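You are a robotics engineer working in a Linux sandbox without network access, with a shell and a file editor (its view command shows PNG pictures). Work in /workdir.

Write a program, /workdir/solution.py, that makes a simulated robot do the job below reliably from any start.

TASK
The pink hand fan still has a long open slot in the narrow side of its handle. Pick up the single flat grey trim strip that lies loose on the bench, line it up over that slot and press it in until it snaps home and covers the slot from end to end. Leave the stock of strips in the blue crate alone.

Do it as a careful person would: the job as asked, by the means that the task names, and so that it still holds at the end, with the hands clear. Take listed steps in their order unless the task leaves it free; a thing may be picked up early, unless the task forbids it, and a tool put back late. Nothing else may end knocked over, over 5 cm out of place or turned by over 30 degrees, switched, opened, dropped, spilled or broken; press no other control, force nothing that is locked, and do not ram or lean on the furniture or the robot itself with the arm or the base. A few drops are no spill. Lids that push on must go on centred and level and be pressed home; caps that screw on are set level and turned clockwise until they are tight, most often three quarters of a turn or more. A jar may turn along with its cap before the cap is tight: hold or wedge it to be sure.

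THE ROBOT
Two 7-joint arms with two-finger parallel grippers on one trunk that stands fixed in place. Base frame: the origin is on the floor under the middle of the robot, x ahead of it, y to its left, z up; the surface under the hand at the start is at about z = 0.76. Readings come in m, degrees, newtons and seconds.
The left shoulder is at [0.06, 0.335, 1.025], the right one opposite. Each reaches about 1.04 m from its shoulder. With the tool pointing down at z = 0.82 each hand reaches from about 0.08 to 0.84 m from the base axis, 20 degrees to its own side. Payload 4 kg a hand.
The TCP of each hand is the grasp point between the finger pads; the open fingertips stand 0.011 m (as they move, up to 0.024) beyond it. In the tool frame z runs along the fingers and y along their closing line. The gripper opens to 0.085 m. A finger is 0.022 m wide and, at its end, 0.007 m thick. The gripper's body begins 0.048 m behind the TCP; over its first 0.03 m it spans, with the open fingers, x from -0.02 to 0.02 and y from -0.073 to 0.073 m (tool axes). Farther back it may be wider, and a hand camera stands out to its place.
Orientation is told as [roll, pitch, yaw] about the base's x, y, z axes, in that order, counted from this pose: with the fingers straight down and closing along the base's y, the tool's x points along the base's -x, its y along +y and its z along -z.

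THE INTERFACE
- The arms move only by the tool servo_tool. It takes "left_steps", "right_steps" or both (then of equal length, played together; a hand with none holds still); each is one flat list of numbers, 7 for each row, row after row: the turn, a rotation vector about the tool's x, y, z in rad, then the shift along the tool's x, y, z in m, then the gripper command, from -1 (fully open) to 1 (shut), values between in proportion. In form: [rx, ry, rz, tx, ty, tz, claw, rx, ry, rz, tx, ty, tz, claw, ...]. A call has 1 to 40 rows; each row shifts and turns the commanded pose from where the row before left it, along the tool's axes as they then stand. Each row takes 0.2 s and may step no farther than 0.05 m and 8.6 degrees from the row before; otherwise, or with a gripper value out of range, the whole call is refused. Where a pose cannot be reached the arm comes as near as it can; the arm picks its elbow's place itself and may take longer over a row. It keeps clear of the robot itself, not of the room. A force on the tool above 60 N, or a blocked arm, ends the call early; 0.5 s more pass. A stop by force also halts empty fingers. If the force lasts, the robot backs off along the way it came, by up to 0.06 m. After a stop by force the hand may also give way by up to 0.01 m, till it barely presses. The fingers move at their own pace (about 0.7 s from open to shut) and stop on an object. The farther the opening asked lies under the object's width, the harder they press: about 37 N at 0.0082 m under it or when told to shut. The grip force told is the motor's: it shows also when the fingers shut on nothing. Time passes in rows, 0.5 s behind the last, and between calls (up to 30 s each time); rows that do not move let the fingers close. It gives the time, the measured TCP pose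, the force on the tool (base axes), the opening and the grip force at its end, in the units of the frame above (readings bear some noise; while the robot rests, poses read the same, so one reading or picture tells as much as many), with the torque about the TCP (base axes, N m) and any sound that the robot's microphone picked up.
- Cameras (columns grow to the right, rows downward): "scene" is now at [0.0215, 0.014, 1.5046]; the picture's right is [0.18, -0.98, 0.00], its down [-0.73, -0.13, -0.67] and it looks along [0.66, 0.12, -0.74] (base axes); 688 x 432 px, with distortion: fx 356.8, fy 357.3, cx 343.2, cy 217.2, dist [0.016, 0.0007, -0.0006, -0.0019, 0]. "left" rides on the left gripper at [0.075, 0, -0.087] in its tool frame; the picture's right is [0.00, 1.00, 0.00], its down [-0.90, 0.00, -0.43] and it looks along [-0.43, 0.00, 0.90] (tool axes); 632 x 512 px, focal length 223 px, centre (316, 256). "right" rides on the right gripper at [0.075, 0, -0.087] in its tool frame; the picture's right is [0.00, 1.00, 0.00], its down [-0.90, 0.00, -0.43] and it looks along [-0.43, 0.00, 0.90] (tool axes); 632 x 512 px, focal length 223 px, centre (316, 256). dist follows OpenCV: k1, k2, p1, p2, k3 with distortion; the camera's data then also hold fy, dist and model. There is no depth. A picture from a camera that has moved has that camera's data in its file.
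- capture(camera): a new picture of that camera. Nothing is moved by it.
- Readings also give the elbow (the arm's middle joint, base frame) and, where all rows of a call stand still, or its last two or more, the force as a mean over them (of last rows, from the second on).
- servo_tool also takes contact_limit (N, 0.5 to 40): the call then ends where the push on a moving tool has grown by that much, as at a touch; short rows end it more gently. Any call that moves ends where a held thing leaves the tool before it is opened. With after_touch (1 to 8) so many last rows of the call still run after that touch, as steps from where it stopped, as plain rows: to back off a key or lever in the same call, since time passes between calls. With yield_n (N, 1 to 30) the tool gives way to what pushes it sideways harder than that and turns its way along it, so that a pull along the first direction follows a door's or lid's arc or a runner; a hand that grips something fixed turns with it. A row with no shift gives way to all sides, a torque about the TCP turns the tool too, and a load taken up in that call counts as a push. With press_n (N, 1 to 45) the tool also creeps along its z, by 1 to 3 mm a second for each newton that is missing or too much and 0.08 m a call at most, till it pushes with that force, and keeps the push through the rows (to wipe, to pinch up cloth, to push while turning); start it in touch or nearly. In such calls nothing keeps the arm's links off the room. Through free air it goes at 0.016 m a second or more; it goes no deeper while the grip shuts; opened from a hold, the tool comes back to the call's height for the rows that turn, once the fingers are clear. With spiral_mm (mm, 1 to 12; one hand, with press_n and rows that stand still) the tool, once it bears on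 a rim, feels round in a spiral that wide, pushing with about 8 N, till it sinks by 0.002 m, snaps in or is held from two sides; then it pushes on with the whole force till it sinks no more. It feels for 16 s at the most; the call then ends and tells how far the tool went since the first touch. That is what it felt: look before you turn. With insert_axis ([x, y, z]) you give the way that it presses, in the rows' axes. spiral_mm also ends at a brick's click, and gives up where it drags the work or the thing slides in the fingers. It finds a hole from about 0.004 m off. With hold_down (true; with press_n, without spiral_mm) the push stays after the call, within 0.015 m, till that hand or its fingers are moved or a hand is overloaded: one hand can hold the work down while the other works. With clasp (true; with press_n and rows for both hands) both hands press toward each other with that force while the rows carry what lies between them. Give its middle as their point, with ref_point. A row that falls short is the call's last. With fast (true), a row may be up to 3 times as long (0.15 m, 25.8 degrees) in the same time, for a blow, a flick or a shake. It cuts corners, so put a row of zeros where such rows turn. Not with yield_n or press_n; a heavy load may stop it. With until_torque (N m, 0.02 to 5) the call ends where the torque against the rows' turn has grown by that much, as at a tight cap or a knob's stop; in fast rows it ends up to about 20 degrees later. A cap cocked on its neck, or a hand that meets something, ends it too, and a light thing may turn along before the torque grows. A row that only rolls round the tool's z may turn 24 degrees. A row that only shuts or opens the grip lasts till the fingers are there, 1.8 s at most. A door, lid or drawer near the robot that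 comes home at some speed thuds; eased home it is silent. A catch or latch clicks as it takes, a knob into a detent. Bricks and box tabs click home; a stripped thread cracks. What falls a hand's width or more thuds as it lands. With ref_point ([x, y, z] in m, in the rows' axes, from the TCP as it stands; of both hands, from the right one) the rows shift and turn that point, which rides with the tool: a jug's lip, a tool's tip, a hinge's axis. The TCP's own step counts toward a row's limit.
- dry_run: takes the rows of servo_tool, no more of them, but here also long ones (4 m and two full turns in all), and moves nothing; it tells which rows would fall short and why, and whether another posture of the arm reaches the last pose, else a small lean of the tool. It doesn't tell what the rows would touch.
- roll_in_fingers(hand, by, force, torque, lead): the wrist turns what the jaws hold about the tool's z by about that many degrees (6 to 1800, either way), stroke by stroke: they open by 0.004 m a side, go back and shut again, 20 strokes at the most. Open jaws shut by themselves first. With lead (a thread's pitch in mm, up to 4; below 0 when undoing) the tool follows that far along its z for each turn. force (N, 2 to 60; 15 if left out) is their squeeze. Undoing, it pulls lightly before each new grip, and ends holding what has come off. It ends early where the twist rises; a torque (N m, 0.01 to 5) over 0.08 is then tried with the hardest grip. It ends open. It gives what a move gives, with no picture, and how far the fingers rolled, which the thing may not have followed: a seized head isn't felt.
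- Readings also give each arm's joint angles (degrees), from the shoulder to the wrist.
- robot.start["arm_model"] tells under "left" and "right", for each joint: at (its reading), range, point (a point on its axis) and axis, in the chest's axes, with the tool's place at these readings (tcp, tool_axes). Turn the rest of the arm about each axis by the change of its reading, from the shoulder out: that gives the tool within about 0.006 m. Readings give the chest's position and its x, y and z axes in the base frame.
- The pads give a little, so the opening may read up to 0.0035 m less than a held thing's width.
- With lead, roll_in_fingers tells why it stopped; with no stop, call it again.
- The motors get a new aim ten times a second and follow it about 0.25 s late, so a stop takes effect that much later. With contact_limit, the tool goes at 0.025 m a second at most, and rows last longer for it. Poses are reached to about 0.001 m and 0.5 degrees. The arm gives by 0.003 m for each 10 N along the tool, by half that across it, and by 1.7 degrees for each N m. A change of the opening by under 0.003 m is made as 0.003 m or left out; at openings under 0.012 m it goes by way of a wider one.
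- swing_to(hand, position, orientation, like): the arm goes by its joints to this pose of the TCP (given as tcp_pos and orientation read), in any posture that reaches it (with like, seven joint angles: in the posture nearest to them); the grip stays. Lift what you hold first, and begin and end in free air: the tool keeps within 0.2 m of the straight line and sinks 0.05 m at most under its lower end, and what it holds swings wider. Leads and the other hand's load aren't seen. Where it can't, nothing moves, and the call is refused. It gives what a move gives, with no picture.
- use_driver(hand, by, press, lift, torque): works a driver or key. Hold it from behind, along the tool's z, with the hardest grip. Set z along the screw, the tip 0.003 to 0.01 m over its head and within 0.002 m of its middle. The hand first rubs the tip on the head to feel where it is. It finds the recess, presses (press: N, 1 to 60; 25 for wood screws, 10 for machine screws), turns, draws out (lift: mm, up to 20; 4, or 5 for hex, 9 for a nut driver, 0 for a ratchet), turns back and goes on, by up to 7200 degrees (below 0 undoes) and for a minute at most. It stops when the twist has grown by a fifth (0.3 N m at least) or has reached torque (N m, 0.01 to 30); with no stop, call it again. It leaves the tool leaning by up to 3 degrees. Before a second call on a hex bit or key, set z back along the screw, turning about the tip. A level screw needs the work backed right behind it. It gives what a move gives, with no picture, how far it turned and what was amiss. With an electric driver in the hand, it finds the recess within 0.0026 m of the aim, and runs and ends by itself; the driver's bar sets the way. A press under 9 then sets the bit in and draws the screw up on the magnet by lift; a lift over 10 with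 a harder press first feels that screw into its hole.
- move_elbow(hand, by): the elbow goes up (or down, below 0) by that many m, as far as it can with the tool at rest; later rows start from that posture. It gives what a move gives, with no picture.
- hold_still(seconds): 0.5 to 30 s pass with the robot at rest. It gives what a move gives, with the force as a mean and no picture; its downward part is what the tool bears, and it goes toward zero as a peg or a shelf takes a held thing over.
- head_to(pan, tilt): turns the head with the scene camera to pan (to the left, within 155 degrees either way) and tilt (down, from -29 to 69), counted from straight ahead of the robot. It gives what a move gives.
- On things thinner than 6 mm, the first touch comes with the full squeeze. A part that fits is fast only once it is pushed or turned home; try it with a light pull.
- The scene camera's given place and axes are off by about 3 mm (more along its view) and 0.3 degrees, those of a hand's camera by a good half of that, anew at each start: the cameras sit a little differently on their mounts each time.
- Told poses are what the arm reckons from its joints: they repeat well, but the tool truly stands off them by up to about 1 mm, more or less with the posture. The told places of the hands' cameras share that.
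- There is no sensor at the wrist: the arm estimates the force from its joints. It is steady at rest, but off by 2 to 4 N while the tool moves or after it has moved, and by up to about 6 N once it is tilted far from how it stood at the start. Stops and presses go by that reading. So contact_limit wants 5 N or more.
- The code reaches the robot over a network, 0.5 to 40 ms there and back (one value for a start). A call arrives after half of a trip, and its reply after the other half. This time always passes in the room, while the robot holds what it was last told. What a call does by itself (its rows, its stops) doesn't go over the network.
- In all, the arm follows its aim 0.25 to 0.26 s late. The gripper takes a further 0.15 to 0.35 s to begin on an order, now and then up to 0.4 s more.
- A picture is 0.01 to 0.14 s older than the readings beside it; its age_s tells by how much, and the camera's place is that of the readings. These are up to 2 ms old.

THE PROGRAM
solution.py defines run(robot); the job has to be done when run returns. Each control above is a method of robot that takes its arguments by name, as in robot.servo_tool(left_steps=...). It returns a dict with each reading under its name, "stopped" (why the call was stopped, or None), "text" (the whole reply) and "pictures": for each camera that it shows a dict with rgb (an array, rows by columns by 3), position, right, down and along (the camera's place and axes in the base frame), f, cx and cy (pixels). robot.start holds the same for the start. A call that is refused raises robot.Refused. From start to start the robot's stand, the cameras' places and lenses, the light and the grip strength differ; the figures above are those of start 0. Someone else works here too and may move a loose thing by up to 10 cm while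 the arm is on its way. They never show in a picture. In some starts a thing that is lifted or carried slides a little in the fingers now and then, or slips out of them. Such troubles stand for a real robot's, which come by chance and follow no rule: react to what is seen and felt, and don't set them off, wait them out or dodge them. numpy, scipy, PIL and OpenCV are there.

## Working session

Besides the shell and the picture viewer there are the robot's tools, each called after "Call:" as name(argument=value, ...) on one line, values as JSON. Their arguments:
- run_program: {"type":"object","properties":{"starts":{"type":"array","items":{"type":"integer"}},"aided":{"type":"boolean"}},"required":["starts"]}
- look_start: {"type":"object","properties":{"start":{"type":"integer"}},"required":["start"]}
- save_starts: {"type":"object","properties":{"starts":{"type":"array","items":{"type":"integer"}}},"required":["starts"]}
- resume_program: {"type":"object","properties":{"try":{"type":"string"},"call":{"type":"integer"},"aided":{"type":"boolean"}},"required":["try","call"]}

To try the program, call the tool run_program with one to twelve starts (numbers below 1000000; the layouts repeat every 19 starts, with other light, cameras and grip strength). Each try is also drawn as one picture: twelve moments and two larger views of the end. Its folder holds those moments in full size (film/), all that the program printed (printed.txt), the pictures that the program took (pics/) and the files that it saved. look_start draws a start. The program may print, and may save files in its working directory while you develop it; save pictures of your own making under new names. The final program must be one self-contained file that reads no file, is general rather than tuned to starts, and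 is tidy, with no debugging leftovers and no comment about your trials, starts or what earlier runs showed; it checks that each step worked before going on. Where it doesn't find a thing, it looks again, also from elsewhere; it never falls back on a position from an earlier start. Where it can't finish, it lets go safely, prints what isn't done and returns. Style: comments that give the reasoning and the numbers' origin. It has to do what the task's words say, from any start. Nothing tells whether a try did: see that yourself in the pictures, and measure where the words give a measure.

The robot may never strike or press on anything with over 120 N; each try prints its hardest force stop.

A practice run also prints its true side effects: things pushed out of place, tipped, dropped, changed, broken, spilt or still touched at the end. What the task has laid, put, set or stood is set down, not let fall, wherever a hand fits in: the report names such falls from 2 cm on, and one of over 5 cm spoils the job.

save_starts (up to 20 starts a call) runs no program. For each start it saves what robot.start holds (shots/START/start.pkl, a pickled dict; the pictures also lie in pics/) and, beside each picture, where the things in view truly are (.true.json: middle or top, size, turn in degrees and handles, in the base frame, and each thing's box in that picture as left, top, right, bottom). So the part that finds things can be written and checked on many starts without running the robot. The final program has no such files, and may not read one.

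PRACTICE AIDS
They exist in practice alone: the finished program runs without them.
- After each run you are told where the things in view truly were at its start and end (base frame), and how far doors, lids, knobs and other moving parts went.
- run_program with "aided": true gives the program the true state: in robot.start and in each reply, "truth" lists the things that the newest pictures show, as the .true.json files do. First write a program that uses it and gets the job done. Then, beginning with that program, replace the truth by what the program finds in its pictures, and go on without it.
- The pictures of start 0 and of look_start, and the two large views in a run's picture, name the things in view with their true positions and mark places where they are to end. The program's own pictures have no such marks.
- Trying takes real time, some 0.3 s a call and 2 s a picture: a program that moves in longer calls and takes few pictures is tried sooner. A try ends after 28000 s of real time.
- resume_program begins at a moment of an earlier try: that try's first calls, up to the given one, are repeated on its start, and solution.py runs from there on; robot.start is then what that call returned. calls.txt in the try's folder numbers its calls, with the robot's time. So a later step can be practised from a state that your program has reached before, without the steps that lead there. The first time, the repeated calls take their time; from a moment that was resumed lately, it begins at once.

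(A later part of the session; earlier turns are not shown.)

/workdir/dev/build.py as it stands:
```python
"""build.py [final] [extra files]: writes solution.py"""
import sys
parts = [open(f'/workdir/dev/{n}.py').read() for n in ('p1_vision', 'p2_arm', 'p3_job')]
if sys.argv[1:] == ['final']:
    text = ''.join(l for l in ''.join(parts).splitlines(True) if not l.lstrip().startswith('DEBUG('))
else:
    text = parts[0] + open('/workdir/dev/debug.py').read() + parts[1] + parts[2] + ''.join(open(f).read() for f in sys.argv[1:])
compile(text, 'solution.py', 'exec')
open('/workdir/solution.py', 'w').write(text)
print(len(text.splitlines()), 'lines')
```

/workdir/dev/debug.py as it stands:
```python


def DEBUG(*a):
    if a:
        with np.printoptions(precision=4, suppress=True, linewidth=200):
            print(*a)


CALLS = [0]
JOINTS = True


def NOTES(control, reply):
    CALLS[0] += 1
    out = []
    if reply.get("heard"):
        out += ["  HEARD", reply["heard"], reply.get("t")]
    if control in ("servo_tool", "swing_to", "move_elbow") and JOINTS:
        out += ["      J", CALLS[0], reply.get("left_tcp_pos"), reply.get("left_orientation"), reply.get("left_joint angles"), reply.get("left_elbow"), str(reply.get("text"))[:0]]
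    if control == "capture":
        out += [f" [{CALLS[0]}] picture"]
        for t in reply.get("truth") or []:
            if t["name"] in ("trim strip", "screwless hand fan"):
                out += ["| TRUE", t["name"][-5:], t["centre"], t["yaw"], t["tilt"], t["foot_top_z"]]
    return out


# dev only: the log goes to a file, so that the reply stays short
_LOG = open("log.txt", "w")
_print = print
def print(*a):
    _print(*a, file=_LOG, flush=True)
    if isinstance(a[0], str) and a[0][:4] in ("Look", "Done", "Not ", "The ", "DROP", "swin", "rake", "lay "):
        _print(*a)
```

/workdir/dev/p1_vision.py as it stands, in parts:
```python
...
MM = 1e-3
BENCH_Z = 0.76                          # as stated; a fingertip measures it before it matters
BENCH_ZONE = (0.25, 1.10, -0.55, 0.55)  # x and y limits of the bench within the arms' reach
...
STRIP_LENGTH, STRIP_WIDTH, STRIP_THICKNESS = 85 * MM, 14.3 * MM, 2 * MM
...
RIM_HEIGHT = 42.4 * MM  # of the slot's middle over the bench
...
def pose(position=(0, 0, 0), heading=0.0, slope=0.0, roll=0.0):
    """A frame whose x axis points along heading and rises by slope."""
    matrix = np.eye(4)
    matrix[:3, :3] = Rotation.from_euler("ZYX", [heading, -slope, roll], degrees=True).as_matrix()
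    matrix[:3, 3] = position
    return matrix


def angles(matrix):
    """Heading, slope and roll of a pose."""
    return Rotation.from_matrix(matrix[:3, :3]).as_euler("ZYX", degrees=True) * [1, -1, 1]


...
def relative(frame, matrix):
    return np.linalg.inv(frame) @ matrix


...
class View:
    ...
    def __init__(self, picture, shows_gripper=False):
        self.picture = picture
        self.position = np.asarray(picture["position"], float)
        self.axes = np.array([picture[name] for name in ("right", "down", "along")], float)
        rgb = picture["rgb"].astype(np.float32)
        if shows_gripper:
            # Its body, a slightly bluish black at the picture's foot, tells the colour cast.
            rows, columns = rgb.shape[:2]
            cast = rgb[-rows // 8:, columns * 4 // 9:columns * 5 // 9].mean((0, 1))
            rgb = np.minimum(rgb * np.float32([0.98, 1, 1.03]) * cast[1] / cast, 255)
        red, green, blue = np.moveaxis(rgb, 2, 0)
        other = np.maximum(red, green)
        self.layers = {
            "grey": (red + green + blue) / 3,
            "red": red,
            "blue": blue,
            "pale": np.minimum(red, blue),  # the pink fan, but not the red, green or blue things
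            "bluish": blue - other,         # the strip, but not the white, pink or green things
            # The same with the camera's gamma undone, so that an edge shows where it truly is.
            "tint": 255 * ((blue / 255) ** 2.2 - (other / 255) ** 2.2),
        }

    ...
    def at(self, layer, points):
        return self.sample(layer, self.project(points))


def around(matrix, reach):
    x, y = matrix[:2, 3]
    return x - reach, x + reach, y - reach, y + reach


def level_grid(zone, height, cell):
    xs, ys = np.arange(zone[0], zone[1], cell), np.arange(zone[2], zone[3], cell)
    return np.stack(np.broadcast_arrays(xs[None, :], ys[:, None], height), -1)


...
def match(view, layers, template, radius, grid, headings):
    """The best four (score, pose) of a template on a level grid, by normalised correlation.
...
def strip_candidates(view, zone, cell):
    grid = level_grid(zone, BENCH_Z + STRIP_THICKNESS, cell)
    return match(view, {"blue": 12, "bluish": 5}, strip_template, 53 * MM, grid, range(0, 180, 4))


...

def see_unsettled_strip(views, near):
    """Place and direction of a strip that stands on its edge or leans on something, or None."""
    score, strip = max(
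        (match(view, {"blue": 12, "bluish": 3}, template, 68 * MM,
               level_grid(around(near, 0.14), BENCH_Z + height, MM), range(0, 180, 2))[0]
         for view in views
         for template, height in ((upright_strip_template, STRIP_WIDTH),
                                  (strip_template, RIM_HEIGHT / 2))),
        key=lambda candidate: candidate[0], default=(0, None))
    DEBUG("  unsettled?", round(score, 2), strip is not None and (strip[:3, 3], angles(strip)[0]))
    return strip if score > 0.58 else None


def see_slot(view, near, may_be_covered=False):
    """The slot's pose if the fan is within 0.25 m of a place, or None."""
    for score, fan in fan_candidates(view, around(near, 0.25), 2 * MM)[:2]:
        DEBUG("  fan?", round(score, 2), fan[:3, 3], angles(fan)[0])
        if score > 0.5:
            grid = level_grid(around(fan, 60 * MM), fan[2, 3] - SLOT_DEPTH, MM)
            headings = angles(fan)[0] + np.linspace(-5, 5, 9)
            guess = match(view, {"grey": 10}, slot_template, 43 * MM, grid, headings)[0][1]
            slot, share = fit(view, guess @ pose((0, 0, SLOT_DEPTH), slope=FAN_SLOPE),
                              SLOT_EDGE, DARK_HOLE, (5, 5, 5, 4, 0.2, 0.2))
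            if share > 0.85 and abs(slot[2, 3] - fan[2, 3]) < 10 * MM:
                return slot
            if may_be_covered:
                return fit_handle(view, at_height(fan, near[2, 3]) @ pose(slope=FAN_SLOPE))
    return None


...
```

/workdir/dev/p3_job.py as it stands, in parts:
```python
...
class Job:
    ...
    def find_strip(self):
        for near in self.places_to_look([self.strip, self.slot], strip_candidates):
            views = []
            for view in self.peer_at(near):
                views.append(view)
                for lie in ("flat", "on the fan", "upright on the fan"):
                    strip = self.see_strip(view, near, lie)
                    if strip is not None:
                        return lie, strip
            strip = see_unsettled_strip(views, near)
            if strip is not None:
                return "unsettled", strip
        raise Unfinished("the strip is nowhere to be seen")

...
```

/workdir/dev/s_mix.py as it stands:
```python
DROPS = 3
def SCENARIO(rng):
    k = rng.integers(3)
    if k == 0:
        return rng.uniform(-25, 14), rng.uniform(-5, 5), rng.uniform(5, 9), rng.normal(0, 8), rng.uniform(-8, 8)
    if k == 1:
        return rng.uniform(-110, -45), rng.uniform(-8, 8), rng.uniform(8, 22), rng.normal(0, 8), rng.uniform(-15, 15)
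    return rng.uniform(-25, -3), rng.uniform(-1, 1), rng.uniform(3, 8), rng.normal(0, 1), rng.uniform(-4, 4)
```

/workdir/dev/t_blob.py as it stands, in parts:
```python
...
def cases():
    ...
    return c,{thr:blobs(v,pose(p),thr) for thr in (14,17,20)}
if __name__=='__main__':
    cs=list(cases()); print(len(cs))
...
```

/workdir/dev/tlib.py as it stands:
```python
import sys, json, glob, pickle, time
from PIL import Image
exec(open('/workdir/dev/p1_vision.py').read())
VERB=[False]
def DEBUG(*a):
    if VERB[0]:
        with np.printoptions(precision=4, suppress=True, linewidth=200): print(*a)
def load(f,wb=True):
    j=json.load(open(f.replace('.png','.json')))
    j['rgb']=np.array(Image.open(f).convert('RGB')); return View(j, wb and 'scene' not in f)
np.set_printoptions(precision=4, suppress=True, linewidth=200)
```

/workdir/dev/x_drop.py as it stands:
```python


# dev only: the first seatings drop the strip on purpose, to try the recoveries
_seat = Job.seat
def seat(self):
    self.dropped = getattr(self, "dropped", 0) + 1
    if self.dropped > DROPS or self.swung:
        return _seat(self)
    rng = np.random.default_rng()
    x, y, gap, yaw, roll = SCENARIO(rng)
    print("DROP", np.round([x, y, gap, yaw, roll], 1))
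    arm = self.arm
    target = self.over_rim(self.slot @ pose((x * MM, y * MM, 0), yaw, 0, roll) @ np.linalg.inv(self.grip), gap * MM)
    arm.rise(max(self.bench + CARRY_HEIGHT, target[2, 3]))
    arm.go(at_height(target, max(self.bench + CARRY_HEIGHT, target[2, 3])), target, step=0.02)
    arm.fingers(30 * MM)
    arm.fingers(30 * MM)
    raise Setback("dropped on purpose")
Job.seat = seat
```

```bash
cd /workdir && grep -v "^      J" runs/041_start32/log.txt | sed -n '/DROP/,$p' | cut -c1-170 | head -44; cat > dev/t_pale.py <<'EOF'
exec(open('/workdir/dev/t_blob.py').read().split("def blobs")[0])
def sc(view,zone,cell,layers):
    grid = level_grid(zone, BENCH_Z + STRIP_THICKNESS, cell)
    return match(view, layers, strip_template, 53 * MM, grid, range(0, 180, 4))
A={"blue": 12, "bluish": 5}; B={"pale": 12, "bluish": 5}
def one(c):
    f,p=c; v=load(f); out=[]
    for L in (A,B):
        r=sc(v,BENCH_ZONE,3*MM,L) if 'scene' in f else sc(v,around(pose(p),0.2),1.5*MM,L)
        t=[s for s,g in r if np.linalg.norm(g[:2,3]-p[:2])<0.02]; o=[(round(float(s),2),g[:2,3].round(2).tolist()) for s,g in r if np.linalg.norm(g[:2,3]-p[:2])>=0.02]
        out.append((round(float(t[0]),2) if t else 0,o[0]))
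    return f[14:],out
cs=[]
for s in range(14,38):
    d=glob.glob(f'/workdir/runs/0[34][90]_start{s}')[0]
    p=ast.literal_eval(re.search(r'TRUE strip (\[.*?\])',open(d+'/log.txt').read())[1])
    cs.append((d+'/pics/005_scene.png',np.array(p)))
cs+=[(f,np.array(p)) for f,p,yaw,tilt,z in cases() if z[1]<0.766 and ('039_' in f or '040_' in f)][::8]
cs+=[(f,np.array([0.3,0.1,0.76])) for f in sorted(glob.glob('/workdir/runs/041_start31/pics/*'))if f.endswith('png')][14:30]
for r in Pool(2).map(one,cs): print(*r)
EOF
python3 dev/t_pale.py
```

```text
DROP [-68.6  -6.6  14.7   4.   -5.1]
Looking again: dropped on purpose
  unwind [-21.8   6.2  -9.5  98.8   1.2  75.1 112.2] [-34.9   6.8 -24.1  98.4   2.9  75.2 110. ]
 [27] picture | TRUE d fan [0.713, -0.079, 0.783] -18.0 3 [0.76, 0.806] | TRUE strip [0.64, -0.058, 0.787] -12.0 38 [0.76, 0.815]
  fan? 0.83 [ 0.7062 -0.0763  0.8024] -19.999999999999993
    fit 120 red 0.93 [  2.15  -0.8  -10.05   0.59  -0.01  -0.     0.36]
 [29] picture | TRUE d fan [0.713, -0.079, 0.783] -18.0 3 [0.76, 0.806] | TRUE strip [0.64, -0.058, 0.787] -12.0 38 [0.76, 0.815]
  flat? 0.68 [ 0.6514 -0.0616  0.762 ] 164.0
    fit 132 grey 0.77 [ 0.06 -0.48 12.02  1.74 -0.08 -0.    0.67]
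    cutout [  1. -43.]
  flat? 0.39 [ 0.8374 -0.2596  0.762 ] 0.0
  flat? 0.38 [0.6379 0.0914 0.762 ] 108.0
  on fan? upright 0.18 [ 0.7375 -0.0759  0.8015] -21.15846042826103
 [31] picture | TRUE d fan [0.713, -0.079, 0.783] -18.0 3 [0.76, 0.806] | TRUE strip [0.64, -0.058, 0.787] -12.0 38 [0.76, 0.815]
  flat? 0.72 [ 0.6469 -0.0721  0.762 ] 152.0
    fit 132 grey 0.89 [-0.63  0.09 -1.65 -0.46 -0.1   0.04  1.17]
    cutout [ -0. -33.]
found flat [ 0.6474 -0.0725  0.7603] [151.5379  -0.0981   0.0427] slot [ 0.7095 -0.0779  0.7925] [-18.1585   3.1911  -0.034 ]
hold left None
hold left [180.  50.   0.]
flipped [ 38.7  44.1   0.7 109.6 -18.  -24.5   9.9]
  unwind [-45.9   8.3 -36.9  98.3   4.9  75.1 108. ] [-34.9   6.8 -24.1  98.4   2.9  75.2 110. ]
 [35] picture | TRUE d fan [0.713, -0.079, 0.783] -18.0 3 [0.76, 0.806] | TRUE strip [0.64, -0.058, 0.787] -12.0 38 [0.76, 0.815]
  flat? 0.65 [ 0.6469 -0.0595  0.762 ] 168.0
    fit 132 grey 0.92 [ -6.71   0.33 -19.14  -1.15   0.06   0.01   1.79]
    cutout [0. 8.]
  flat? 0.48 [ 0.7774 -0.2725  0.762 ] 0.0
    fit 132 grey 0.41 [-4.04 -0.87  2.55  3.12  0.01 -0.    0.13]
    cutout [-2.  0.]
  flat? 0.37 [ 0.7819 -0.1075  0.762 ] 168.0
Looking again: the strip is no longer where it lay
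  unwind [-27.4   6.7 -15.8  98.3   1.8  75.3 111. ] [-34.9   6.8 -24.1  98.4   2.9  75.2 110. ]
 [38] picture | TRUE d fan [0.713, -0.079, 0.783] -18.0 3 [0.76, 0.806] | TRUE strip [0.64, -0.058, 0.787] -12.0 38 [0.76, 0.815]
  fan? 0.84 [ 0.7055 -0.0759  0.8024] -19.999999999999993
    fit 120 red 0.92 [  1.77  -0.32 -10.97   0.53  -0.01   0.     0.36]
    fit 152 grey 0.91 [ 5.64 -0.37 -0.24  1.81 -0.   -0.    0.79]
 [40] picture | TRUE d fan [0.713, -0.079, 0.783] -18.0 3 [0.76, 0.806] | TRUE strip [0.64, -0.058, 0.787] -12.0 38 [0.76, 0.815]
  flat? 0.75 [ 0.7339 -0.2725  0.762 ] 0.0
    fit 132 grey 0.47 [-3.03 -5.01 -4.43  2.36 -0.13 -0.07  0.85]
    cutout [-4.  0.]
  flat? 0.74 [ 0.7924 -0.2725  0.762 ] 0.0
    fit 132 grey 0.12 [-5.47 -0.39 -0.96  2.1  -0.01 -0.07  1.  ]
    cutout [-2.  5.]
  flat? 0.69 [ 0.6514 -0.061   0.762 ] 168.0
039_start14/pics/005_scene.png [(0.79, (0.57, [0.34, 0.09])), (0.79, (0.42, [0.92, -0.21]))]
039_start15/pics/005_scene.png [(0.82, (0.56, [0.34, 0.08])), (0.81, (0.39, [1.06, -0.44]))]
039_start16/pics/005_scene.png [(0.84, (0.59, [0.34, 0.07])), (0.84, (0.47, [0.36, 0.37]))]
039_start17/pics/005_scene.png [(0.84, (0.59, [0.34, 0.06])), (0.84, (0.46, [0.35, 0.37]))]
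039_start18/pics/005_scene.png [(0.83, (0.63, [0.34, 0.08])), (0.82, (0.51, [0.35, 0.37]))]
039_start19/pics/005_scene.png [(0.77, (0.57, [0.37, 0.07])), (0.77, (0.42, [0.97, -0.21]))]
039_start20/pics/005_scene.png [(0.8, (0.57, [0.31, 0.08])), (0.79, (0.42, [0.88, -0.21]))]
039_start21/pics/005_scene.png [(0.82, (0.57, [0.34, 0.09])), (0.82, (0.39, [1.07, -0.44]))]
039_start22/pics/005_scene.png [(0.75, (0.57, [0.37, 0.08])), (0.75, (0.42, [1.03, -0.22]))]
039_start23/pics/005_scene.png [(0.83, (0.61, [0.31, 0.07])), (0.82, (0.42, [0.3, 0.37]))]
039_start24/pics/005_scene.png [(0.84, (0.69, [0.34, 0.08])), (0.84, (0.41, [0.35, 0.38]))]
039_start25/pics/005_scene.png [(0.77, (0.61, [0.37, 0.08])), (0.77, (0.31, [1.07, -0.44]))]
040_start26/pics/005_scene.png [(0.81, (0.58, [0.31, 0.08])), (0.8, (0.39, [0.94, -0.14]))]
040_start27/pics/005_scene.png [(0.81, (0.62, [0.34, 0.08])), (0.8, (0.41, [1.06, -0.44]))]
040_start28/pics/005_scene.png [(0.86, (0.62, [0.37, 0.07])), (0.86, (0.48, [0.4, 0.38]))]
040_start29/pics/005_scene.png [(0.77, (0.59, [0.32, 0.07])), (0.76, (0.39, [1.02, -0.44]))]
040_start30/pics/005_scene.png [(0.87, (0.65, [0.34, 0.08])), (0.86, (0.46, [0.35, 0.38]))]
040_start31/pics/005_scene.png [(0.85, (0.67, [0.37, 0.08])), (0.84, (0.42, [0.37, 0.37]))]
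040_start32/pics/005_scene.png [(0.79, (0.59, [0.31, 0.09])), (0.79, (0.36, [1.01, -0.44]))]
040_start33/pics/005_scene.png [(0.82, (0.62, [0.34, 0.08])), (0.82, (0.38, [1.07, -0.45]))]
040_start34/pics/005_scene.png [(0.81, (0.63, [0.34, 0.08])), (0.81, (0.38, [1.07, -0.45]))]
040_start35/pics/005_scene.png [(0.88, (0.64, [0.34, 0.06])), (0.87, (0.44, [1.08, -0.45]))]
040_start36/pics/005_scene.png [(0.81, (0.64, [0.34, 0.07])), (0.8, (0.38, [0.86, -0.29]))]
040_start37/pics/005_scene.png [(0.78, (0.59, [0.34, 0.09])), (0.78, (0.39, [0.35, 0.38]))]
039_start14/pics/008_left.png [(0.9, (0.46, [0.8, -0.08])), (0.9, (0.46, [0.8, -0.08]))]
039_start15/pics/095_left.png [(0.91, (0.42, [0.75, 0.06])), (0.9, (0.44, [0.75, 0.06]))]
039_start17/pics/032_left.png [(0.82, (0.39, [0.75, 0.06])), (0.78, (0.41, [0.75, 0.06]))]
039_start18/pics/072_left.png [(0, (0.32, [0.63, -0.13])), (0, (0.33, [0.63, -0.13]))]
039_start18/pics/128_left.png [(0.89, (0.46, [0.82, -0.06])), (0.88, (0.46, [0.82, -0.06]))]
039_start18/pics/250_left.png [(0.85, (0.47, [0.66, 0.18])), (0.85, (0.46, [0.66, 0.18]))]
039_start20/pics/010_left.png [(0.9, (0.57, [0.72, -0.09])), (0.9, (0.57, [0.72, -0.09]))]
039_start20/pics/151_left.png [(0.92, (0.49, [0.48, 0.25])), (0.91, (0.48, [0.48, 0.25]))]
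039_start21/pics/010_left.png [(0.91, (0.53, [0.77, -0.09])), (0.9, (0.53, [0.77, -0.09]))]
039_start24/pics/034_left.png [(0.87, (0.46, [0.66, 0.14])), (0.86, (0.44, [0.66, 0.14]))]
040_start26/pics/010_left.png [(0.92, (0.51, [0.72, -0.08])), (0.91, (0.51, [0.72, -0.08]))]
040_start28/pics/070_left.png [(0.92, (0.41, [0.61, 0.22])), (0.92, (0.4, [0.61, 0.22]))]
040_start30/pics/075_left.png [(0.93, (0.38, [0.42, 0.02])), (0.92, (0.38, [0.42, 0.02]))]
040_start33/pics/038_left.png [(0.91, (0.5, [0.65, 0.09])), (0.9, (0.49, [0.65, 0.09]))]
040_start36/pics/010_left.png [(0.91, (0.55, [0.65, 0.19])), (0.9, (0.54, [0.65, 0.19]))]
041_start31/pics/051_left.png [(0, (0.18, [0.5, -0.1])), (0, (0.18, [0.5, -0.1]))]
041_start31/pics/056_scene.png [(0, (0.68, [0.37, 0.08])), (0, (0.42, [0.37, 0.37]))]
041_start31/pics/058_left.png [(0, (0.5, [0.19, 0.07])), (0, (0.5, [0.19, 0.07]))]
041_start31/pics/061_left.png [(0, (0.47, [0.24, 0.12])), (0, (0.47, [0.24, 0.12]))]
041_start31/pics/063_left.png [(0, (0.5, [0.15, 0.02])), (0, (0.5, [0.15, 0.02]))]
041_start31/pics/068_scene.png [(0, (0.67, [0.36, 0.1])), (0, (0.43, [0.36, 0.39]))]
041_start31/pics/070_left.png [(0, (0.52, [0.19, 0.08])), (0, (0.52, [0.19, 0.08]))]
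041_start31/pics/073_left.png [(0, (0.49, [0.24, 0.13])), (0, (0.49, [0.24, 0.13]))]
041_start31/pics/075_left.png [(0, (0.51, [0.15, 0.02])), (0, (0.51, [0.15, 0.02]))]
041_start31/pics/080_scene.png [(0, (0.67, [0.36, 0.07])), (0, (0.43, [1.09, -0.29]))]
041_start31/pics/082_left.png [(0, (0.51, [0.19, 0.07])), (0, (0.51, [0.19, 0.07]))]
041_start31/pics/084_left.png [(0, (0.51, [0.24, 0.11])), (0, (0.51, [0.24, 0.11]))]
041_start31/pics/088_right.png [(0, (0.59, [0.37, 0.16])), (0, (0.36, [0.25, 0.16]))]
041_start31/pics/093_right.png [(0, (0.23, [0.5, 0.12])), (0, (0.22, [0.5, 0.12]))]
041_start31/pics/096_right.png [(0, (0.59, [0.37, 0.05])), (0, (0.44, [0.31, 0.0]))]
041_start31/pics/098_right.png [(0.45, (0.63, [0.32, 0.07])), (0, (0.41, [0.25, 0.03]))]
```

```bash
cd /workdir && cp dev/p1_vision.py dev/p1_v3.bak && python3 - <<'EOF'
p='dev/p1_vision.py'; t=open(p).read()
t=t.replace('''match(view, {"blue": 12, "bluish": 5}, strip_template, 53 * MM''','''match(view, {"pale": 12, "bluish": 5}, strip_template, 53 * MM''')
t=t.replace('''            "pale": np.minimum(red, blue),  # the pink fan, but not the red, green or blue things''','''            "pale": np.minimum(red, blue),  # fan and strip, but not the red, green or blue things''')
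a=t.index('def see_unsettled_strip'); b=t.index('def see_slot')
t=t[:a]+'''def blue_bars(view, zone):
    """(blueness, pose) of each patch that could be the strip seen aslant, whatever its attitude."""
    grid = level_grid(zone, BENCH_Z + RIM_HEIGHT / 2, MM)
    bluish = cv2.GaussianBlur(view.at("bluish", grid), (0, 0), 1)
    _, labels, stats, _ = cv2.connectedComponentsWithStats(np.uint8(bluish > 18))
    for label in 1 + np.flatnonzero(stats[1:, cv2.CC_STAT_AREA] > 80):
        points = grid[labels == label]
        variances, axes = np.linalg.eigh(np.cov(points[:, :2].T))
        width, length = np.sqrt(12 * np.abs(variances))  # of an evenly filled bar
        if STRIP_LENGTH / 2 < length < 1.2 * STRIP_LENGTH and width < 1.4 * STRIP_WIDTH:
            heading = np.degrees(np.arctan2(axes[1, 1], axes[0, 1]))
            yield bluish[labels == label].mean(), pose(points.mean(0), heading)


def see_unsettled_strip(views, near):
    """Place and direction of a strip that stands on its edge or leans on something, or None."""
    grid = level_grid(around(near, 0.14), BENCH_Z + STRIP_WIDTH, MM)
    upright = (match(view, {"blue": 12, "bluish": 3}, upright_strip_template, 68 * MM, grid,
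                     range(0, 180, 2))[0] for view in views)
    leaning = (bar for view in views for bar in blue_bars(view, around(near, 0.2)))
    # The edges of other things score up to 0.5, and the grey ring of the fan's head is up to 21 blue.
    for candidates, least_score in ((upright, 0.58), (leaning, 22)):
        score, strip = max(candidates, key=lambda candidate: candidate[0], default=(0, None))
        DEBUG("  unsettled?", round(score, 2), strip is not None and (strip[:3, 3], angles(strip)[0]))
        if score > least_score:
            return strip
    return None


'''+t[b:]
open(p,'w').write(t)
EOF
grep -h "unsettled?" runs/0[234]*/log.txt | cut -c1-110 | sort | awk '{print $2}' | tr '\n' ' '; echo; grep -n "" runs/041_start31/calls.txt | sed -n 20,34p | cut -c1-150; python3 dev/build.py
```

```text
0.36 0.38 0.39 0.39 0.39 0.39 0.39 0.4 0.4 0.4 0.4 0.4 0.41 0.43 0.45 0.46 0.47 0.47 0.47 0.49 0.49 0.5 0.5 0.52 0.55 0.55 0.56 0.57 0.65 0.66 0.71 0.75 0.75 0.76 0.78 0.78 0.8 0.8 0.8 0.81 0.82 
20:20 35.9 s servo_tool
21:21 37.0 s servo_tool
22:22 40.2 s servo_tool
23:23 41.3 s servo_tool
24:24 42.0 s servo_tool
25:25 46.7 s servo_tool
26:26 51.2 s servo_tool
27:27 51.3 s capture
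28:28 54.4 s servo_tool
29:29 54.4 s capture
30:30 58.4 s servo_tool
31:31 58.4 s capture
32:32 62.9 s servo_tool
33:33 62.9 s capture
34:34 80.0 s servo_tool
1112 lines
```

```bash
cd /workdir && grep "unsettled? 0.5[5-7]\|unsettled? 0.6" runs/0[234]*/log.txt | cut -c1-140
```

```text
runs/028_start5/log.txt:  unsettled? 0.66 (array([ 0.7487, -0.0982,  0.7743]), np.float64(164.0))
runs/041_start31/log.txt:  unsettled? 0.65 (array([0.3697, 0.0541, 0.7812]), np.float64(0.0))
runs/041_start31/log.txt:  unsettled? 0.57 (array([ 0.4027, -0.0859,  0.7812]), np.float64(89.99999999999999))
runs/041_start31/log.txt:  unsettled? 0.55 (array([0.391 , 0.136 , 0.7812]), np.float64(15.999999999999996))
runs/041_start31/log.txt:  unsettled? 0.56 (array([0.391 , 0.137 , 0.7812]), np.float64(15.999999999999996))
runs/041_start31/log.txt:  unsettled? 0.55 (array([ 0.401 , -0.066 ,  0.7812]), np.float64(89.99999999999999))
```

Call:
resume_program(try="041_start31", call=25, aided=true)

```text
start 31: the program ran to its end; ended at 130 s after 32 calls; force stops 0; side effects: none; picture: runs/042_start31/film.png
truly, at the start (base frame, m): screwless hand fan middle [0.813, -0.079, 0.783], turned -18.0 degrees; trim strip middle [0.72, 0.05, 0.761], turned -90.0 degrees
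truly, at the end (base frame, m): screwless hand fan middle [0.813, -0.079, 0.783], turned -18.0 degrees
truly, parts that move: fan head turns from 0 (shut) to 80 (open) degrees: 0 at the start, 0 to 0 on the way, 0 at the end; driver bit turns from 0 (shut) to 360 (open) degrees: -0 at the start, -0 to -0 on the way, -0 at the end
Not done: the strip is not pressed into the slot, because the strip is nowhere to be seen
```

```bash
cd /workdir && grep -v "^      J\|    fit\|cutout" runs/042_start31/log.txt | cut -c1-170 | head -80
```

```text
 [4] picture | TRUE d fan [0.813, -0.079, 0.783] -18.0 3 [0.76, 0.806]
 [6] picture | TRUE d fan [0.813, -0.079, 0.783] -18.0 3 [0.76, 0.806] | TRUE strip [0.746, -0.056, 0.796] -20.0 100 [0.758, 0.834]
  fan? 0.84 [ 0.799  -0.072   0.8024] -19.999999999999993
 [8] picture | TRUE d fan [0.813, -0.079, 0.783] -18.0 3 [0.76, 0.806]
  flat? 0.4 [0.434  0.2475 0.762 ] 96.00000000000001
  flat? 0.37 [0.221 0.336 0.762] 35.99999999999999
  flat? 0.35 [0.17   0.3705 0.762 ] 88.0
 [11] picture | TRUE d fan [0.813, -0.079, 0.783] -18.0 3 [0.76, 0.806]
  flat? 0.48 [0.167  0.2925 0.762 ] 88.0
  flat? 0.41 [0.272  0.3945 0.762 ] 0.0
  flat? 0.38 [0.4025 0.447  0.762 ] 0.0
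 [13] picture | TRUE d fan [0.813, -0.079, 0.783] -18.0 3 [0.76, 0.806]
  flat? 0.41 [0.503 0.234 0.762] 96.00000000000001
  flat? 0.37 [0.3845 0.3405 0.762 ] 0.0
  flat? 0.33 [0.1775 0.183  0.762 ] 88.0
  unsettled? 0.57 (array([0.447 , 0.26  , 0.7743]), np.float64(89.99999999999999))
  unsettled? 0 False
 [15] picture | TRUE d fan [0.813, -0.079, 0.783] -18.0 3 [0.76, 0.806] | TRUE strip [0.746, -0.056, 0.796] -20.0 100 [0.758, 0.834]
  flat? 0.43 [ 0.7571 -0.217   0.762 ] 52.0
  flat? 0.42 [0.6941 0.002  0.762 ] 168.0
  flat? 0.41 [ 0.8096 -0.061   0.762 ] 164.0
  on fan? strip_t 0.34 [ 0.8316 -0.077   0.8029] -30.140218765525834
  on fan? strip_t 0.29 [ 0.7676 -0.057   0.8029] -6.140218765525837
  on fan? upright 0.25 [ 0.8156 -0.089   0.8099] -15.14021876552584
 [17] picture | TRUE d fan [0.813, -0.079, 0.783] -18.0 3 [0.76, 0.806] | TRUE strip [0.746, -0.056, 0.796] -20.0 100 [0.758, 0.834]
  flat? 0.6 [ 0.8831 -0.265   0.762 ] 4.0
  flat? 0.4 [ 0.8561 -0.091   0.762 ] 156.0
  flat? 0.4 [ 0.7346 -0.1525  0.762 ] 52.0
  on fan? strip_t 0.36 [ 0.8256 -0.092   0.8029] -6.140218765525837
  on fan? upright 0.26 [ 0.8216 -0.071   0.8099] -18.140218765525837
 [19] picture | TRUE d fan [0.813, -0.079, 0.783] -18.0 3 [0.76, 0.806] | TRUE strip [0.746, -0.056, 0.796] -20.0 100 [0.758, 0.834]
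  flat? 0.49 [ 0.8441 -0.0805  0.762 ] 168.0
  flat? 0.47 [ 0.8261 -0.262   0.762 ] 91.99999999999999
  flat? 0.45 [ 0.7031 -0.0595  0.762 ] 168.0
  unsettled? 0.41 (array([ 0.8236, -0.083 ,  0.7743]), np.float64(162.0))
  unsettled? 19.18 (array([ 0.7532, -0.0625,  0.7812]), np.float64(151.09365478002255))
 [23] picture | TRUE d fan [0.813, -0.079, 0.783] -18.0 3 [0.76, 0.806]
 [27] picture | TRUE d fan [0.813, -0.079, 0.783] -18.0 3 [0.76, 0.806]
 [31] picture | TRUE d fan [0.813, -0.079, 0.783] -18.0 3 [0.76, 0.806]
Not done: the strip is not pressed into the slot, because the strip is nowhere to be seen
```

```bash
cd /workdir && cat > dev/t_blob3.py <<'EOF'
exec(open('/workdir/dev/t_blob.py').read().split("def blobs")[0])
def blobs(view,near,thr):
    grid=level_grid(around(near,0.2),BENCH_Z+RIM_HEIGHT/2,MM)
    b=cv2.GaussianBlur(view.at("bluish",grid),(0,0),1); r=cv2.GaussianBlur(view.at("red",grid),(0,0),1)
    bluish=100*b/np.maximum(r,100)*(r>55)
    n,labels=cv2.connectedComponents(np.uint8(bluish>thr))
    out=[]
    for k in range(1,n):
        pts=grid[labels==k]
        if len(pts)<80: continue
        w,v=np.linalg.eigh(np.cov(pts[:,:2].T))
        width,length=np.sqrt(12*np.abs(w))*1e3
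        if 40<length<105 and width<20:
            out.append((pts.mean(0),np.degrees(np.arctan2(v[1,1],v[0,1])),length,width,len(pts),bluish[labels==k].mean(),r[labels==k].mean()))
    return out
def one(c):
    f,p,yaw,tilt,z=c
    v=load(f)
    return c,{thr:blobs(v,pose(p),thr) for thr in (11,14)}
if __name__=='__main__':
  res=Pool(2).map(one,list(cases()))
  for thr in (11,14):
    T=[]; F=[]; n=0
    for (f,p,yaw,tilt,z),b in res:
        odd=z[1]>0.77 and z[0]<0.79; n+=odd
        for x in b[thr]:
            true=np.linalg.norm(x[0][:2]-p[:2])<0.04
            if not true: F.append((round(float(x[5])),round(float(x[6])),f[14:-4].replace('/pics/',' '),x[0][:2].round(2).tolist()))
            elif odd: T.append((round(float(x[5])),round(float(x[6])),f[14:17]+f[23:25]))
    print(thr,n,len(T),sorted(T)); print('FALSE',len(F),sorted(F)[::-1][:12])
EOF
python3 dev/t_blob3.py | cut -c1-2500
```

```text
11 99 85 [(12, 108, '0285/'), (13, 99, '0285/'), (13, 116, '0285/'), (13, 118, '0285/'), (13, 128, '0285/'), (13, 129, '03918'), (14, 108, '04231'), (14, 113, '0249/'), (14, 114, '04131'), (14, 117, '03918'), (14, 129, '0375/'), (14, 152, '04131'), (15, 94, '03918'), (15, 109, '0285/'), (15, 115, '0375/'), (15, 115, '04231'), (15, 119, '0375/'), (15, 122, '04131'), (15, 138, '04131'), (15, 169, '0262/'), (16, 104, '0249/'), (16, 112, '0285/'), (16, 116, '04131'), (16, 120, '0249/'), (16, 126, '04131'), (16, 126, '04132'), (16, 127, '04132'), (16, 131, '04231'), (16, 132, '04131'), (16, 133, '04132'), (16, 137, '04131'), (16, 143, '04131'), (16, 145, '0262/'), (16, 146, '0262/'), (16, 148, '0262/'), (16, 156, '0262/'), (16, 166, '0262/'), (17, 109, '03810'), (17, 116, '04131'), (17, 122, '04131'), (17, 123, '04132'), (17, 126, '04132'), (17, 127, '0265/'), (17, 127, '0265/'),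 (17, 129, '04132'), (17, 129, '04132'), (17, 131, '04132'), (17, 133, '04132'), (17, 134, '04132'), (17, 135, '0260/'), (17, 135, '04132'), (17, 135, '04132'), (17, 137, '0262/'), (17, 141, '0262/'), (17, 141, '04132'), (17, 145, '0262/'), (17, 151, '0260/'), (17, 163, '0262/'), (17, 171, '0262/'), (18, 106, '03810'), (18, 108, '03810'), (18, 108, '04131'), (18, 132, '04132'), (18, 136, '04132'), (18, 136, '04132'), (18, 137, '04132'), (18, 138, '0265/'), (18, 140, '04132'), (18, 140, '04132'), (18, 147, '04132'), (18, 156, '0260/'), (19, 136, '04136'), (19, 138, '04136'), (19, 140, '04136'), (19, 141, '04136'), (19, 151, '04136'), (19, 154, '04136'), (19, 155, '0265/'), (19, 159, '04136'), (19, 175, '0260/'), (20, 147, '04136'), (20, 154, '04136'), (20, 165, '04136'), (21, 156, '04136'), (21, 169, '04136')]
FALSE 3 [(13, 85, '041_start29 039_left', [0.71, 0.05]), (12, 109, '041_start34 040_left', [0.75, 0.04]), (12, 105, '029_start5 087_left', [0.75, 0.04])]
14 99 77 [(15, 123, '0249/'), (15, 127, '0375/'), (16, 89, '03918'), (16, 113, '04231'), (16, 115, '0285/'), (16, 117, '03918'), (16, 120, '04131'), (16, 122, '0375/'), (16, 123, '0375/'), (16, 127, '0249/'), (16, 130, '04132'), (16, 135, '04132'), (16, 137, '04131'), (16, 145, '04131'), (16, 168, '0262/'), (17, 112, '0249/'), (17, 116, '0285/'), (17, 120, '04131'), (17, 122, '04131'), (17, 125, '04132'), (17, 128, '0265/'), (17, 128, '04132'), (17, 128, '04132'), (17, 129, '04131'), (17, 131, '04131'), (17, 131, '04132'), (17, 131, '04231'), (17, 132, '04132'), (17, 133, '04132'), (17, 136, '04131'), (17, 137, '0260/'), (17, 137, '04132'), (17, 137, '04132'), (17, 139, '0262/'), (17, 145, '04132'), (17, 146, '04131'), (17, 148, '0262/'), (17, 148, '0262/'), (17, 152, '0262/'), (17, 160, '0262/'), (17, 166, '0262/'),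 (17, 169, '0262/'), (17, 173, '0262/'), (18, 115, '03810'), (18, 120, '04131'), (18, 129, '0265/'), (18, 135, '04132'), (18, 138, '04132'), (18, 138, '04132'), (18, 139, '0265/'), (18, 139, '04132'), (18, 142, '0262/'), (18, 142, '04132'), (18, 147, '0262/'), (18, 150, '04132'), (18, 154, '0260/'), (18, 158, '0260/'), (19, 106, '04131'), (19, 111, '03810'), (19, 115, '03810'), (19, 134, '04132'), (19, 137, '04136'), (19, 138, '04132'), (19, 142, '04136'), (19, 143, '04132'), (19, 158, '0265/'), (19, 161, '04136'), (19, 178, '0260/'), (20, 140, '04136'), (20, 142, '04136'), (20, 152, '04136'), (20, 155, '04136'), (20, 156, '04136'), (21, 148, '04136'), (21, 158, '04136'), (21, 167, '04136'), (22, 170, '04136')]
FALSE 0 []
```

```bash
cd /workdir && python3 - <<'EOF'
p='dev/p1_vision.py'; t=open(p).read()
a=t.index('def blue_bars'); b=t.index('def see_slot')
t=t[:a]+'''def see_unsettled_strip(view, near):
    """Place and direction of a strip that stands on its edge or leans on something, or None.

    Its outline may then be anything, so it is known by its colour: in light or shade its blue
    exceeds its red and green by 15 % or more, that of the other pale things by 12 % at the most.
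    """
    grid = level_grid(around(near, 0.2), BENCH_Z + STRIP_WIDTH, MM)
    bluish, red = (cv2.GaussianBlur(view.at(layer, grid), (0, 0), 1) for layer in ("bluish", "red"))
    coloured = (bluish > 0.13 * np.maximum(red, 100)) & (red > 55)  # dark things are left out
    _, labels, stats, _ = cv2.connectedComponentsWithStats(np.uint8(coloured))
    for label in 1 + np.flatnonzero(stats[1:, cv2.CC_STAT_AREA] > 80):
        points = grid[labels == label]
        variances, axes = np.linalg.eigh(np.cov(points[:, :2].T))
        width, length = np.sqrt(12 * np.abs(variances))  # as for an evenly filled bar
        DEBUG("  unsettled?", points.mean(0), round(length * 1e3), round(width * 1e3))
        if STRIP_LENGTH / 2 < length < 1.25 * STRIP_LENGTH and width < 1.4 * STRIP_WIDTH:
            return pose(points.mean(0), np.degrees(np.arctan2(axes[1, 1], axes[0, 1])))
    return None


'''+t[b:]
open(p,'w').write(t)
p='dev/p3_job.py'; t=open(p).read()
old='''            strip = see_unsettled_strip(views, near)
            if strip is not None:
                return "unsettled", strip
'''
assert old in t
t=t.replace(old,'''            for view in views:
                strip = see_unsettled_strip(view, near)
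                if strip is not None:
                    return "unsettled", strip
''')
open(p,'w').write(t)
EOF
cat > dev/t_blob4.py <<'EOF'
exec(open('/workdir/dev/t_blob.py').read().split("def blobs")[0])
def one(c):
    f,p,yaw,tilt,z=c
    return c,see_unsettled_strip(load(f),pose(p))
if __name__=='__main__':
    res=Pool(2).map(one,list(cases()))
    groups={}
    for (f,p,yaw,tilt,z),s in res:
        if s is not None and np.linalg.norm(s[:2,3]-p[:2])>0.04: print('FALSE',f,p,s[:3,3])
        if z[1]>0.77 and z[0]<0.79:
            e=None if s is None else relative(pose(p,yaw),s)
            groups.setdefault((f.split('/')[3],tuple(p),tilt),[]).append('-' if s is None else f"{e[0,3]*1e3:.0f},{e[1,3]*1e3:.0f},{(angles(e)[0]+90)%180-90:.0f}")
    for k,v in groups.items(): print(k,' '.join(v))
EOF
python3 dev/t_blob4.py
```

```text
('024_start9', (0.71, 0.067, 0.767), 90.0) -1,-1,0 -1,-0,0 1,-0,0
('026_start0', (0.746, -0.058, 0.79), 43.0) 3,-0,-2 6,0,-2 6,-4,-17 7,4,12
('026_start2', (0.695, -0.056, 0.789), 41.0) 2,1,-2 6,1,-2 6,-4,-16 3,1,-3 5,1,-0 5,-3,-15 4,5,12
('026_start2', (0.699, -0.06, 0.792), 47.0) 4,-0,-4 7,-0,-3 7,-7,-21 8,6,13
('026_start5', (0.701, -0.053, 0.792), 47.0) 4,-0,-2 10,0,-1 7,-6,-18 10,5,15
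('028_start5', (0.752, -0.098, 0.767), 90.0) - - - 0,-1,-0 - 14,1,-0 - 2,-2,1
('037_start5', (0.59, 0.129, 0.767), 90.0) - -0,-0,0 -4,0,0 0,-0,-1
('038_start10', (0.552, 0.131, 0.767), 90.0) -0,1,-0 -3,1,-0 2,1,-0
('039_start18', (0.698, 0.039, 0.767), 90.0) - - -7,3,0 -1,-3,0
('041_start31', (0.746, -0.056, 0.796), 100.0) 0,-1,-4 2,-0,-1 7,-8,-21 -7,3,15 -1,0,-3 - -5,5,20 - - - - - -4,1,10 - 5,-3,-9 - - -9,-1,7 - -9,-1,7 - -10,-0,8
('041_start32', (0.64, -0.058, 0.787), 38.0) 4,-1,-4 10,-1,-2 8,-7,-16 4,-1,-3 9,-0,-1 4,-1,-3 9,-1,-3 4,-1,-3 10,-1,-2 5,0,-2 9,-0,-3
('041_start32', (0.638, -0.057, 0.786), 36.0) 4,1,-2 10,-2,-4 7,-6,-15
('041_start32', (0.642, -0.058, 0.788), 40.0) 5,-0,-3 8,-1,-3 13,-9,-19 10,5,11 6,-1,-4 10,-2,-5
('041_start36', (0.717, -0.105, 0.784), 33.0) -3,2,-4 -3,2,-5 1,2,-3 -7,3,-5 -5,3,-2 -6,3,-5 -5,6,-15 -9,1,3
('041_start36', (0.697, -0.053, 0.79), 43.0) 3,3,7 8,3,8 11,1,-2 3,8,22
('042_start31', (0.746, -0.056, 0.796), 100.0) -2,-0,-3 - 4,-3,-9 -
```

```bash
cd /workdir && python3 - <<'EOF'
p='dev/p1_vision.py'; t=open(p).read()
t=t.replace('def see_unsettled_strip(view, near):','def see_leaning_strip(view, near):')
t=t.replace('''    """Place and direction of a strip that stands on its edge or leans on something, or None.

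    Its outline''','''    """Place and direction of a strip that leans on something, or None.

    Its outline''')
t=t.replace('''def see_slot(view''','''def see_upright_strip(view, near):
    """The same for a strip that stands on its edge, and so is too thin to show much colour."""
    grid = level_grid(around(near, 0.14), BENCH_Z + STRIP_WIDTH, MM)
    score, strip = match(view, {"blue": 12, "bluish": 3}, upright_strip_template, 68 * MM, grid,
                         range(0, 180, 2))[0]
    DEBUG("  upright?", round(score, 2), strip[:3, 3], angles(strip)[0])
    return strip if score > 0.6 else None  # the edges of other things score less


def see_slot(view''')
open(p,'w').write(t)
p='dev/p3_job.py'; t=open(p).read()
t=t.replace('''            for view in views:
                strip = see_unsettled_strip(view, near)
                if strip is not None:
                    return "unsettled", strip
''','''            for see in (see_leaning_strip, see_upright_strip):
                for view in views:
                    strip = see(view, near)
                    if strip is not None:
                        return "unsettled", strip
''')
open(p,'w').write(t)
EOF
python3 dev/build.py
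```

```text
1114 lines
```

Call:
resume_program(try="041_start31", call=25, aided=true)

```text
start 31: the program ran to its end; ended at 422 s after 170 calls; force stops 0; side effects: none; picture: runs/043_start31/film.png
truly, at the start (base frame, m): screwless hand fan middle [0.813, -0.079, 0.783], turned -18.0 degrees; trim strip middle [0.72, 0.05, 0.761], turned -90.0 degrees
truly, at the end (base frame, m): screwless hand fan middle [0.813, -0.078, 0.783], turned -18.0 degrees
truly, parts that move: fan button slides from 0 (shut) to 1 (open) mm: -0 at the start, -0 to -0 on the way, -0 at the end; fan head turns from 0 (shut) to 80 (open) degrees: 0 at the start, 0 to 0 on the way, 0 at the end; driver bit turns from 0 (shut) to 360 (open) degrees: -0 at the start, -0 to -0 on the way, -0 at the end
rake [-0.     -0.022  -0.0143] [122.6037  32.       0.    ]
Looking again: the fingers felt nothing where they should have touched
rake [ 0.03   -0.022  -0.0143] [-28.2513  32.       0.    ]
lay down True [ 0.61   -0.13    0.7699]
Looking again: stopped in row 3 (right hand): the held thing left the tool; the commanded pose is now the measured one
rake [ 0.     -0.022  -0.0144] [111.8983  32.       0.    ]
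lay down True [ 0.59   -0.15    0.7694]
Done: the strip has snapped home and covers the slot.
```

```bash
cd /workdir && grep -v "^      J\|    fit\|cutout\|flat?\|fan?" runs/043_start31/log.txt | cut -c1-170 | head -40; ls runs/043_start31/pics | grep png | head
```

```text
 [4] picture | TRUE d fan [0.813, -0.079, 0.783] -18.0 3 [0.76, 0.806]
 [6] picture | TRUE d fan [0.813, -0.079, 0.783] -18.0 3 [0.76, 0.806] | TRUE strip [0.746, -0.056, 0.796] -20.0 100 [0.758, 0.834]
 [8] picture | TRUE d fan [0.813, -0.079, 0.783] -18.0 3 [0.76, 0.806]
 [11] picture | TRUE d fan [0.813, -0.079, 0.783] -18.0 3 [0.76, 0.806]
 [13] picture | TRUE d fan [0.813, -0.079, 0.783] -18.0 3 [0.76, 0.806]
  unsettled? [0.4185 0.3045 0.7743] 45 8
found unsettled [0.4185 0.3045 0.7743] [122.6037  -0.       0.    ] slot [ 0.8027 -0.0744  0.7948] [-18.1023   3.1874  -0.0371]
rake [-0.     -0.022  -0.0143] [122.6037  32.       0.    ]
Looking again: the fingers felt nothing where they should have touched
  unwind [-73.8  25.1 -85.5  97.5  25.1  80.8  84.9] [-56.6  10.3 -50.7  97.8   8.1  75.6 104.6]
  unwound [-55.2  10.3 -49.3  97.6   8.   75.9 104.6] 103.7 None
 [21] picture | TRUE d fan [0.813, -0.079, 0.783] -18.0 3 [0.76, 0.806] | TRUE strip [0.746, -0.056, 0.796] -20.0 100 [0.758, 0.834]
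 [23] picture | TRUE d fan [0.813, -0.079, 0.783] -18.0 3 [0.76, 0.806]
 [25] picture | TRUE d fan [0.813, -0.079, 0.783] -18.0 3 [0.76, 0.806]
 [27] picture | TRUE d fan [0.813, -0.079, 0.783] -18.0 3 [0.76, 0.806] | TRUE strip [0.746, -0.056, 0.796] -20.0 100 [0.758, 0.834]
  upright? 0.59 [0.4555 0.2475 0.7743] 89.99999999999999
  upright? 0.55 [0.4515 0.3775 0.7743] 89.99999999999999
  upright? 0.45 [0.4605 0.3635 0.7743] 89.99999999999999
 [29] picture | TRUE d fan [0.813, -0.079, 0.783] -18.0 3 [0.76, 0.806] | TRUE strip [0.746, -0.056, 0.796] -20.0 100 [0.758, 0.834]
 [31] picture | TRUE d fan [0.813, -0.079, 0.783] -18.0 3 [0.76, 0.806] | TRUE strip [0.746, -0.056, 0.796] -20.0 100 [0.758, 0.834]
 [33] picture | TRUE d fan [0.813, -0.079, 0.783] -18.0 3 [0.76, 0.806] | TRUE strip [0.746, -0.056, 0.796] -20.0 100 [0.758, 0.834]
  unsettled? [ 0.7501 -0.0613  0.7743] 60 6
found unsettled [ 0.7501 -0.0613  0.7743] [151.7487  -0.       0.    ] slot [ 0.8025 -0.0757  0.8009] [-18.1285   3.2072   0.038 ]
rake [ 0.03   -0.022  -0.0143] [-28.2513  32.       0.    ]
  stopped: stopped in row 26 (right hand): the force on the tool changed by as much as was asked; the commanded [ 0.7339 -0.0285  0.7596]
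  stopped: stopped in row 6 (right hand): the force on the tool changed by as much as was asked; the commanded  [ 0.7337 -0.0285  0.7596]
  unwind [-15.6   5.9  -1.9  99.    0.   74.7 114. ] [-56.6  10.3 -50.7  97.8   8.1  75.6 104.6]
  unwound [-53.6   9.9 -47.1  97.7   7.4  75.8 105.4] 169.3 None
 [43] picture | TRUE d fan [0.813, -0.079, 0.783] -18.0 3 [0.76, 0.806] | TRUE strip [0.749, -0.091, 0.761] -52.0 180 [0.76, 0.762]
 [45] picture | TRUE d fan [0.813, -0.079, 0.783] -18.0 3 [0.76, 0.806] | TRUE strip [0.749, -0.091, 0.761] -52.0 180 [0.76, 0.762]
found flat [ 0.7498 -0.0911  0.7599] [-52.0462  -0.0824   0.0097] slot [ 0.8028 -0.0755  0.8005] [-18.0381   3.2066   0.035 ]
hold right None
hold right [-0. 50.  0.]
 [47] picture | TRUE d fan [0.813, -0.079, 0.783] -18.0 3 [0.76, 0.806] | TRUE strip [0.749, -0.091, 0.761] -52.0 180 [0.76, 0.762]
 [50] picture | TRUE d fan [0.813, -0.079, 0.783] -18.0 3 [0.76, 0.806] | TRUE strip [0.749, -0.091, 0.761] -52.0 180 [0.76, 0.762]
    ring 0.002
  stopped: stopped in row 19 (right hand): the force on the tool changed by as much as was asked; the commanded [ 0.728  -0.0636  0.7599]
  stopped: stopped in row 5 (right hand): the force on the tool changed by as much as was asked; the commanded  [ 0.7281 -0.0636  0.7599]
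  pinched 0.0145 29.7 bench 0.7598880719485529
lay down True [ 0.61   -0.13    0.7699]
039_scene.png
042_left.png
045_left.png
050_right.png
052_right.png
064_right.png
066_right.png
069_right.png
071_right.png
074_right.png
```

```bash
cd /workdir && python3 - <<'EOF'
p='dev/p1_vision.py'; t=open(p).read()
a=t.index('    for label in 1 + np.flatnonzero'); b=t.index('def see_upright_strip')
t=t[:a]+'''    bars = []
    for label in 1 + np.flatnonzero(stats[1:, cv2.CC_STAT_AREA] > 80):
        points = grid[labels == label]
        variances, axes = np.linalg.eigh(np.cov(points[:, :2].T))
        width, length = np.sqrt(12 * np.abs(variances))  # as for an evenly filled bar
        DEBUG("  unsettled?", points.mean(0), round(length * 1e3), round(width * 1e3))
        if 0.6 < length / STRIP_LENGTH < 1.25 and width < 1.4 * STRIP_WIDTH:
            bars.append(pose(points.mean(0), np.degrees(np.arctan2(axes[1, 1], axes[0, 1]))))
    return min(bars, key=lambda bar: np.linalg.norm((bar - near)[:2, 3]), default=None)


'''+t[b:]
t=t.replace("return strip if score > 0.6 else None  # the edges of other things score less","return strip if score > 0.62 else None  # the bench's own edge scores up to 0.6")
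open(p,'w').write(t)
EOF
sed -i 's/see_unsettled_strip/see_leaning_strip/' dev/t_blob4.py; python3 dev/t_blob4.py; python3 dev/build.py dev/x_drop.py dev/s_mix.py
```

```text
('024_start9', (0.71, 0.067, 0.767), 90.0) -1,-1,0 -1,-0,0 1,-0,0
('026_start0', (0.746, -0.058, 0.79), 43.0) 3,-0,-2 6,0,-2 6,-4,-17 7,4,12
('026_start2', (0.695, -0.056, 0.789), 41.0) 2,1,-2 6,1,-2 6,-4,-16 3,1,-3 5,1,-0 5,-3,-15 4,5,12
('026_start2', (0.699, -0.06, 0.792), 47.0) 4,-0,-4 7,-0,-3 7,-7,-21 8,6,13
('026_start5', (0.701, -0.053, 0.792), 47.0) 4,-0,-2 10,0,-1 7,-6,-18 10,5,15
('028_start5', (0.752, -0.098, 0.767), 90.0) - - - 0,-1,-0 - 14,1,-0 - 2,-2,1
('037_start5', (0.59, 0.129, 0.767), 90.0) - -0,-0,0 -4,0,0 0,-0,-1
('038_start10', (0.552, 0.131, 0.767), 90.0) -0,1,-0 -3,1,-0 2,1,-0
('039_start18', (0.698, 0.039, 0.767), 90.0) - - -7,3,0 -1,-3,0
('041_start31', (0.746, -0.056, 0.796), 100.0) - 2,-0,-1 7,-8,-21 - - - - - - - - - -4,1,10 - 5,-3,-9 - - -9,-1,7 - -9,-1,7 - -10,-0,8
('041_start32', (0.64, -0.058, 0.787), 38.0) 4,-1,-4 10,-1,-2 8,-7,-16 4,-1,-3 9,-0,-1 4,-1,-3 9,-1,-3 4,-1,-3 10,-1,-2 5,0,-2 9,-0,-3
('041_start32', (0.638, -0.057, 0.786), 36.0) 4,1,-2 10,-2,-4 7,-6,-15
('041_start32', (0.642, -0.058, 0.788), 40.0) 5,-0,-3 8,-1,-3 - 10,5,11 6,-1,-4 10,-2,-5
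('041_start36', (0.717, -0.105, 0.784), 33.0) -3,2,-4 -3,2,-5 - -7,3,-5 -5,3,-2 -6,3,-5 -5,6,-15 -9,1,3
('041_start36', (0.697, -0.053, 0.79), 43.0) 3,3,7 8,3,8 11,1,-2 3,8,22
('042_start31', (0.746, -0.056, 0.796), 100.0) - - 4,-3,-9 -
('043_start31', (0.746, -0.056, 0.796), 100.0) - - - - 5,-4,-8 -
('043_start31', (0.585, -0.091, 0.767), 90.0) - 2,0,-0 -5,-1,-1 3,0,0
1142 lines
```

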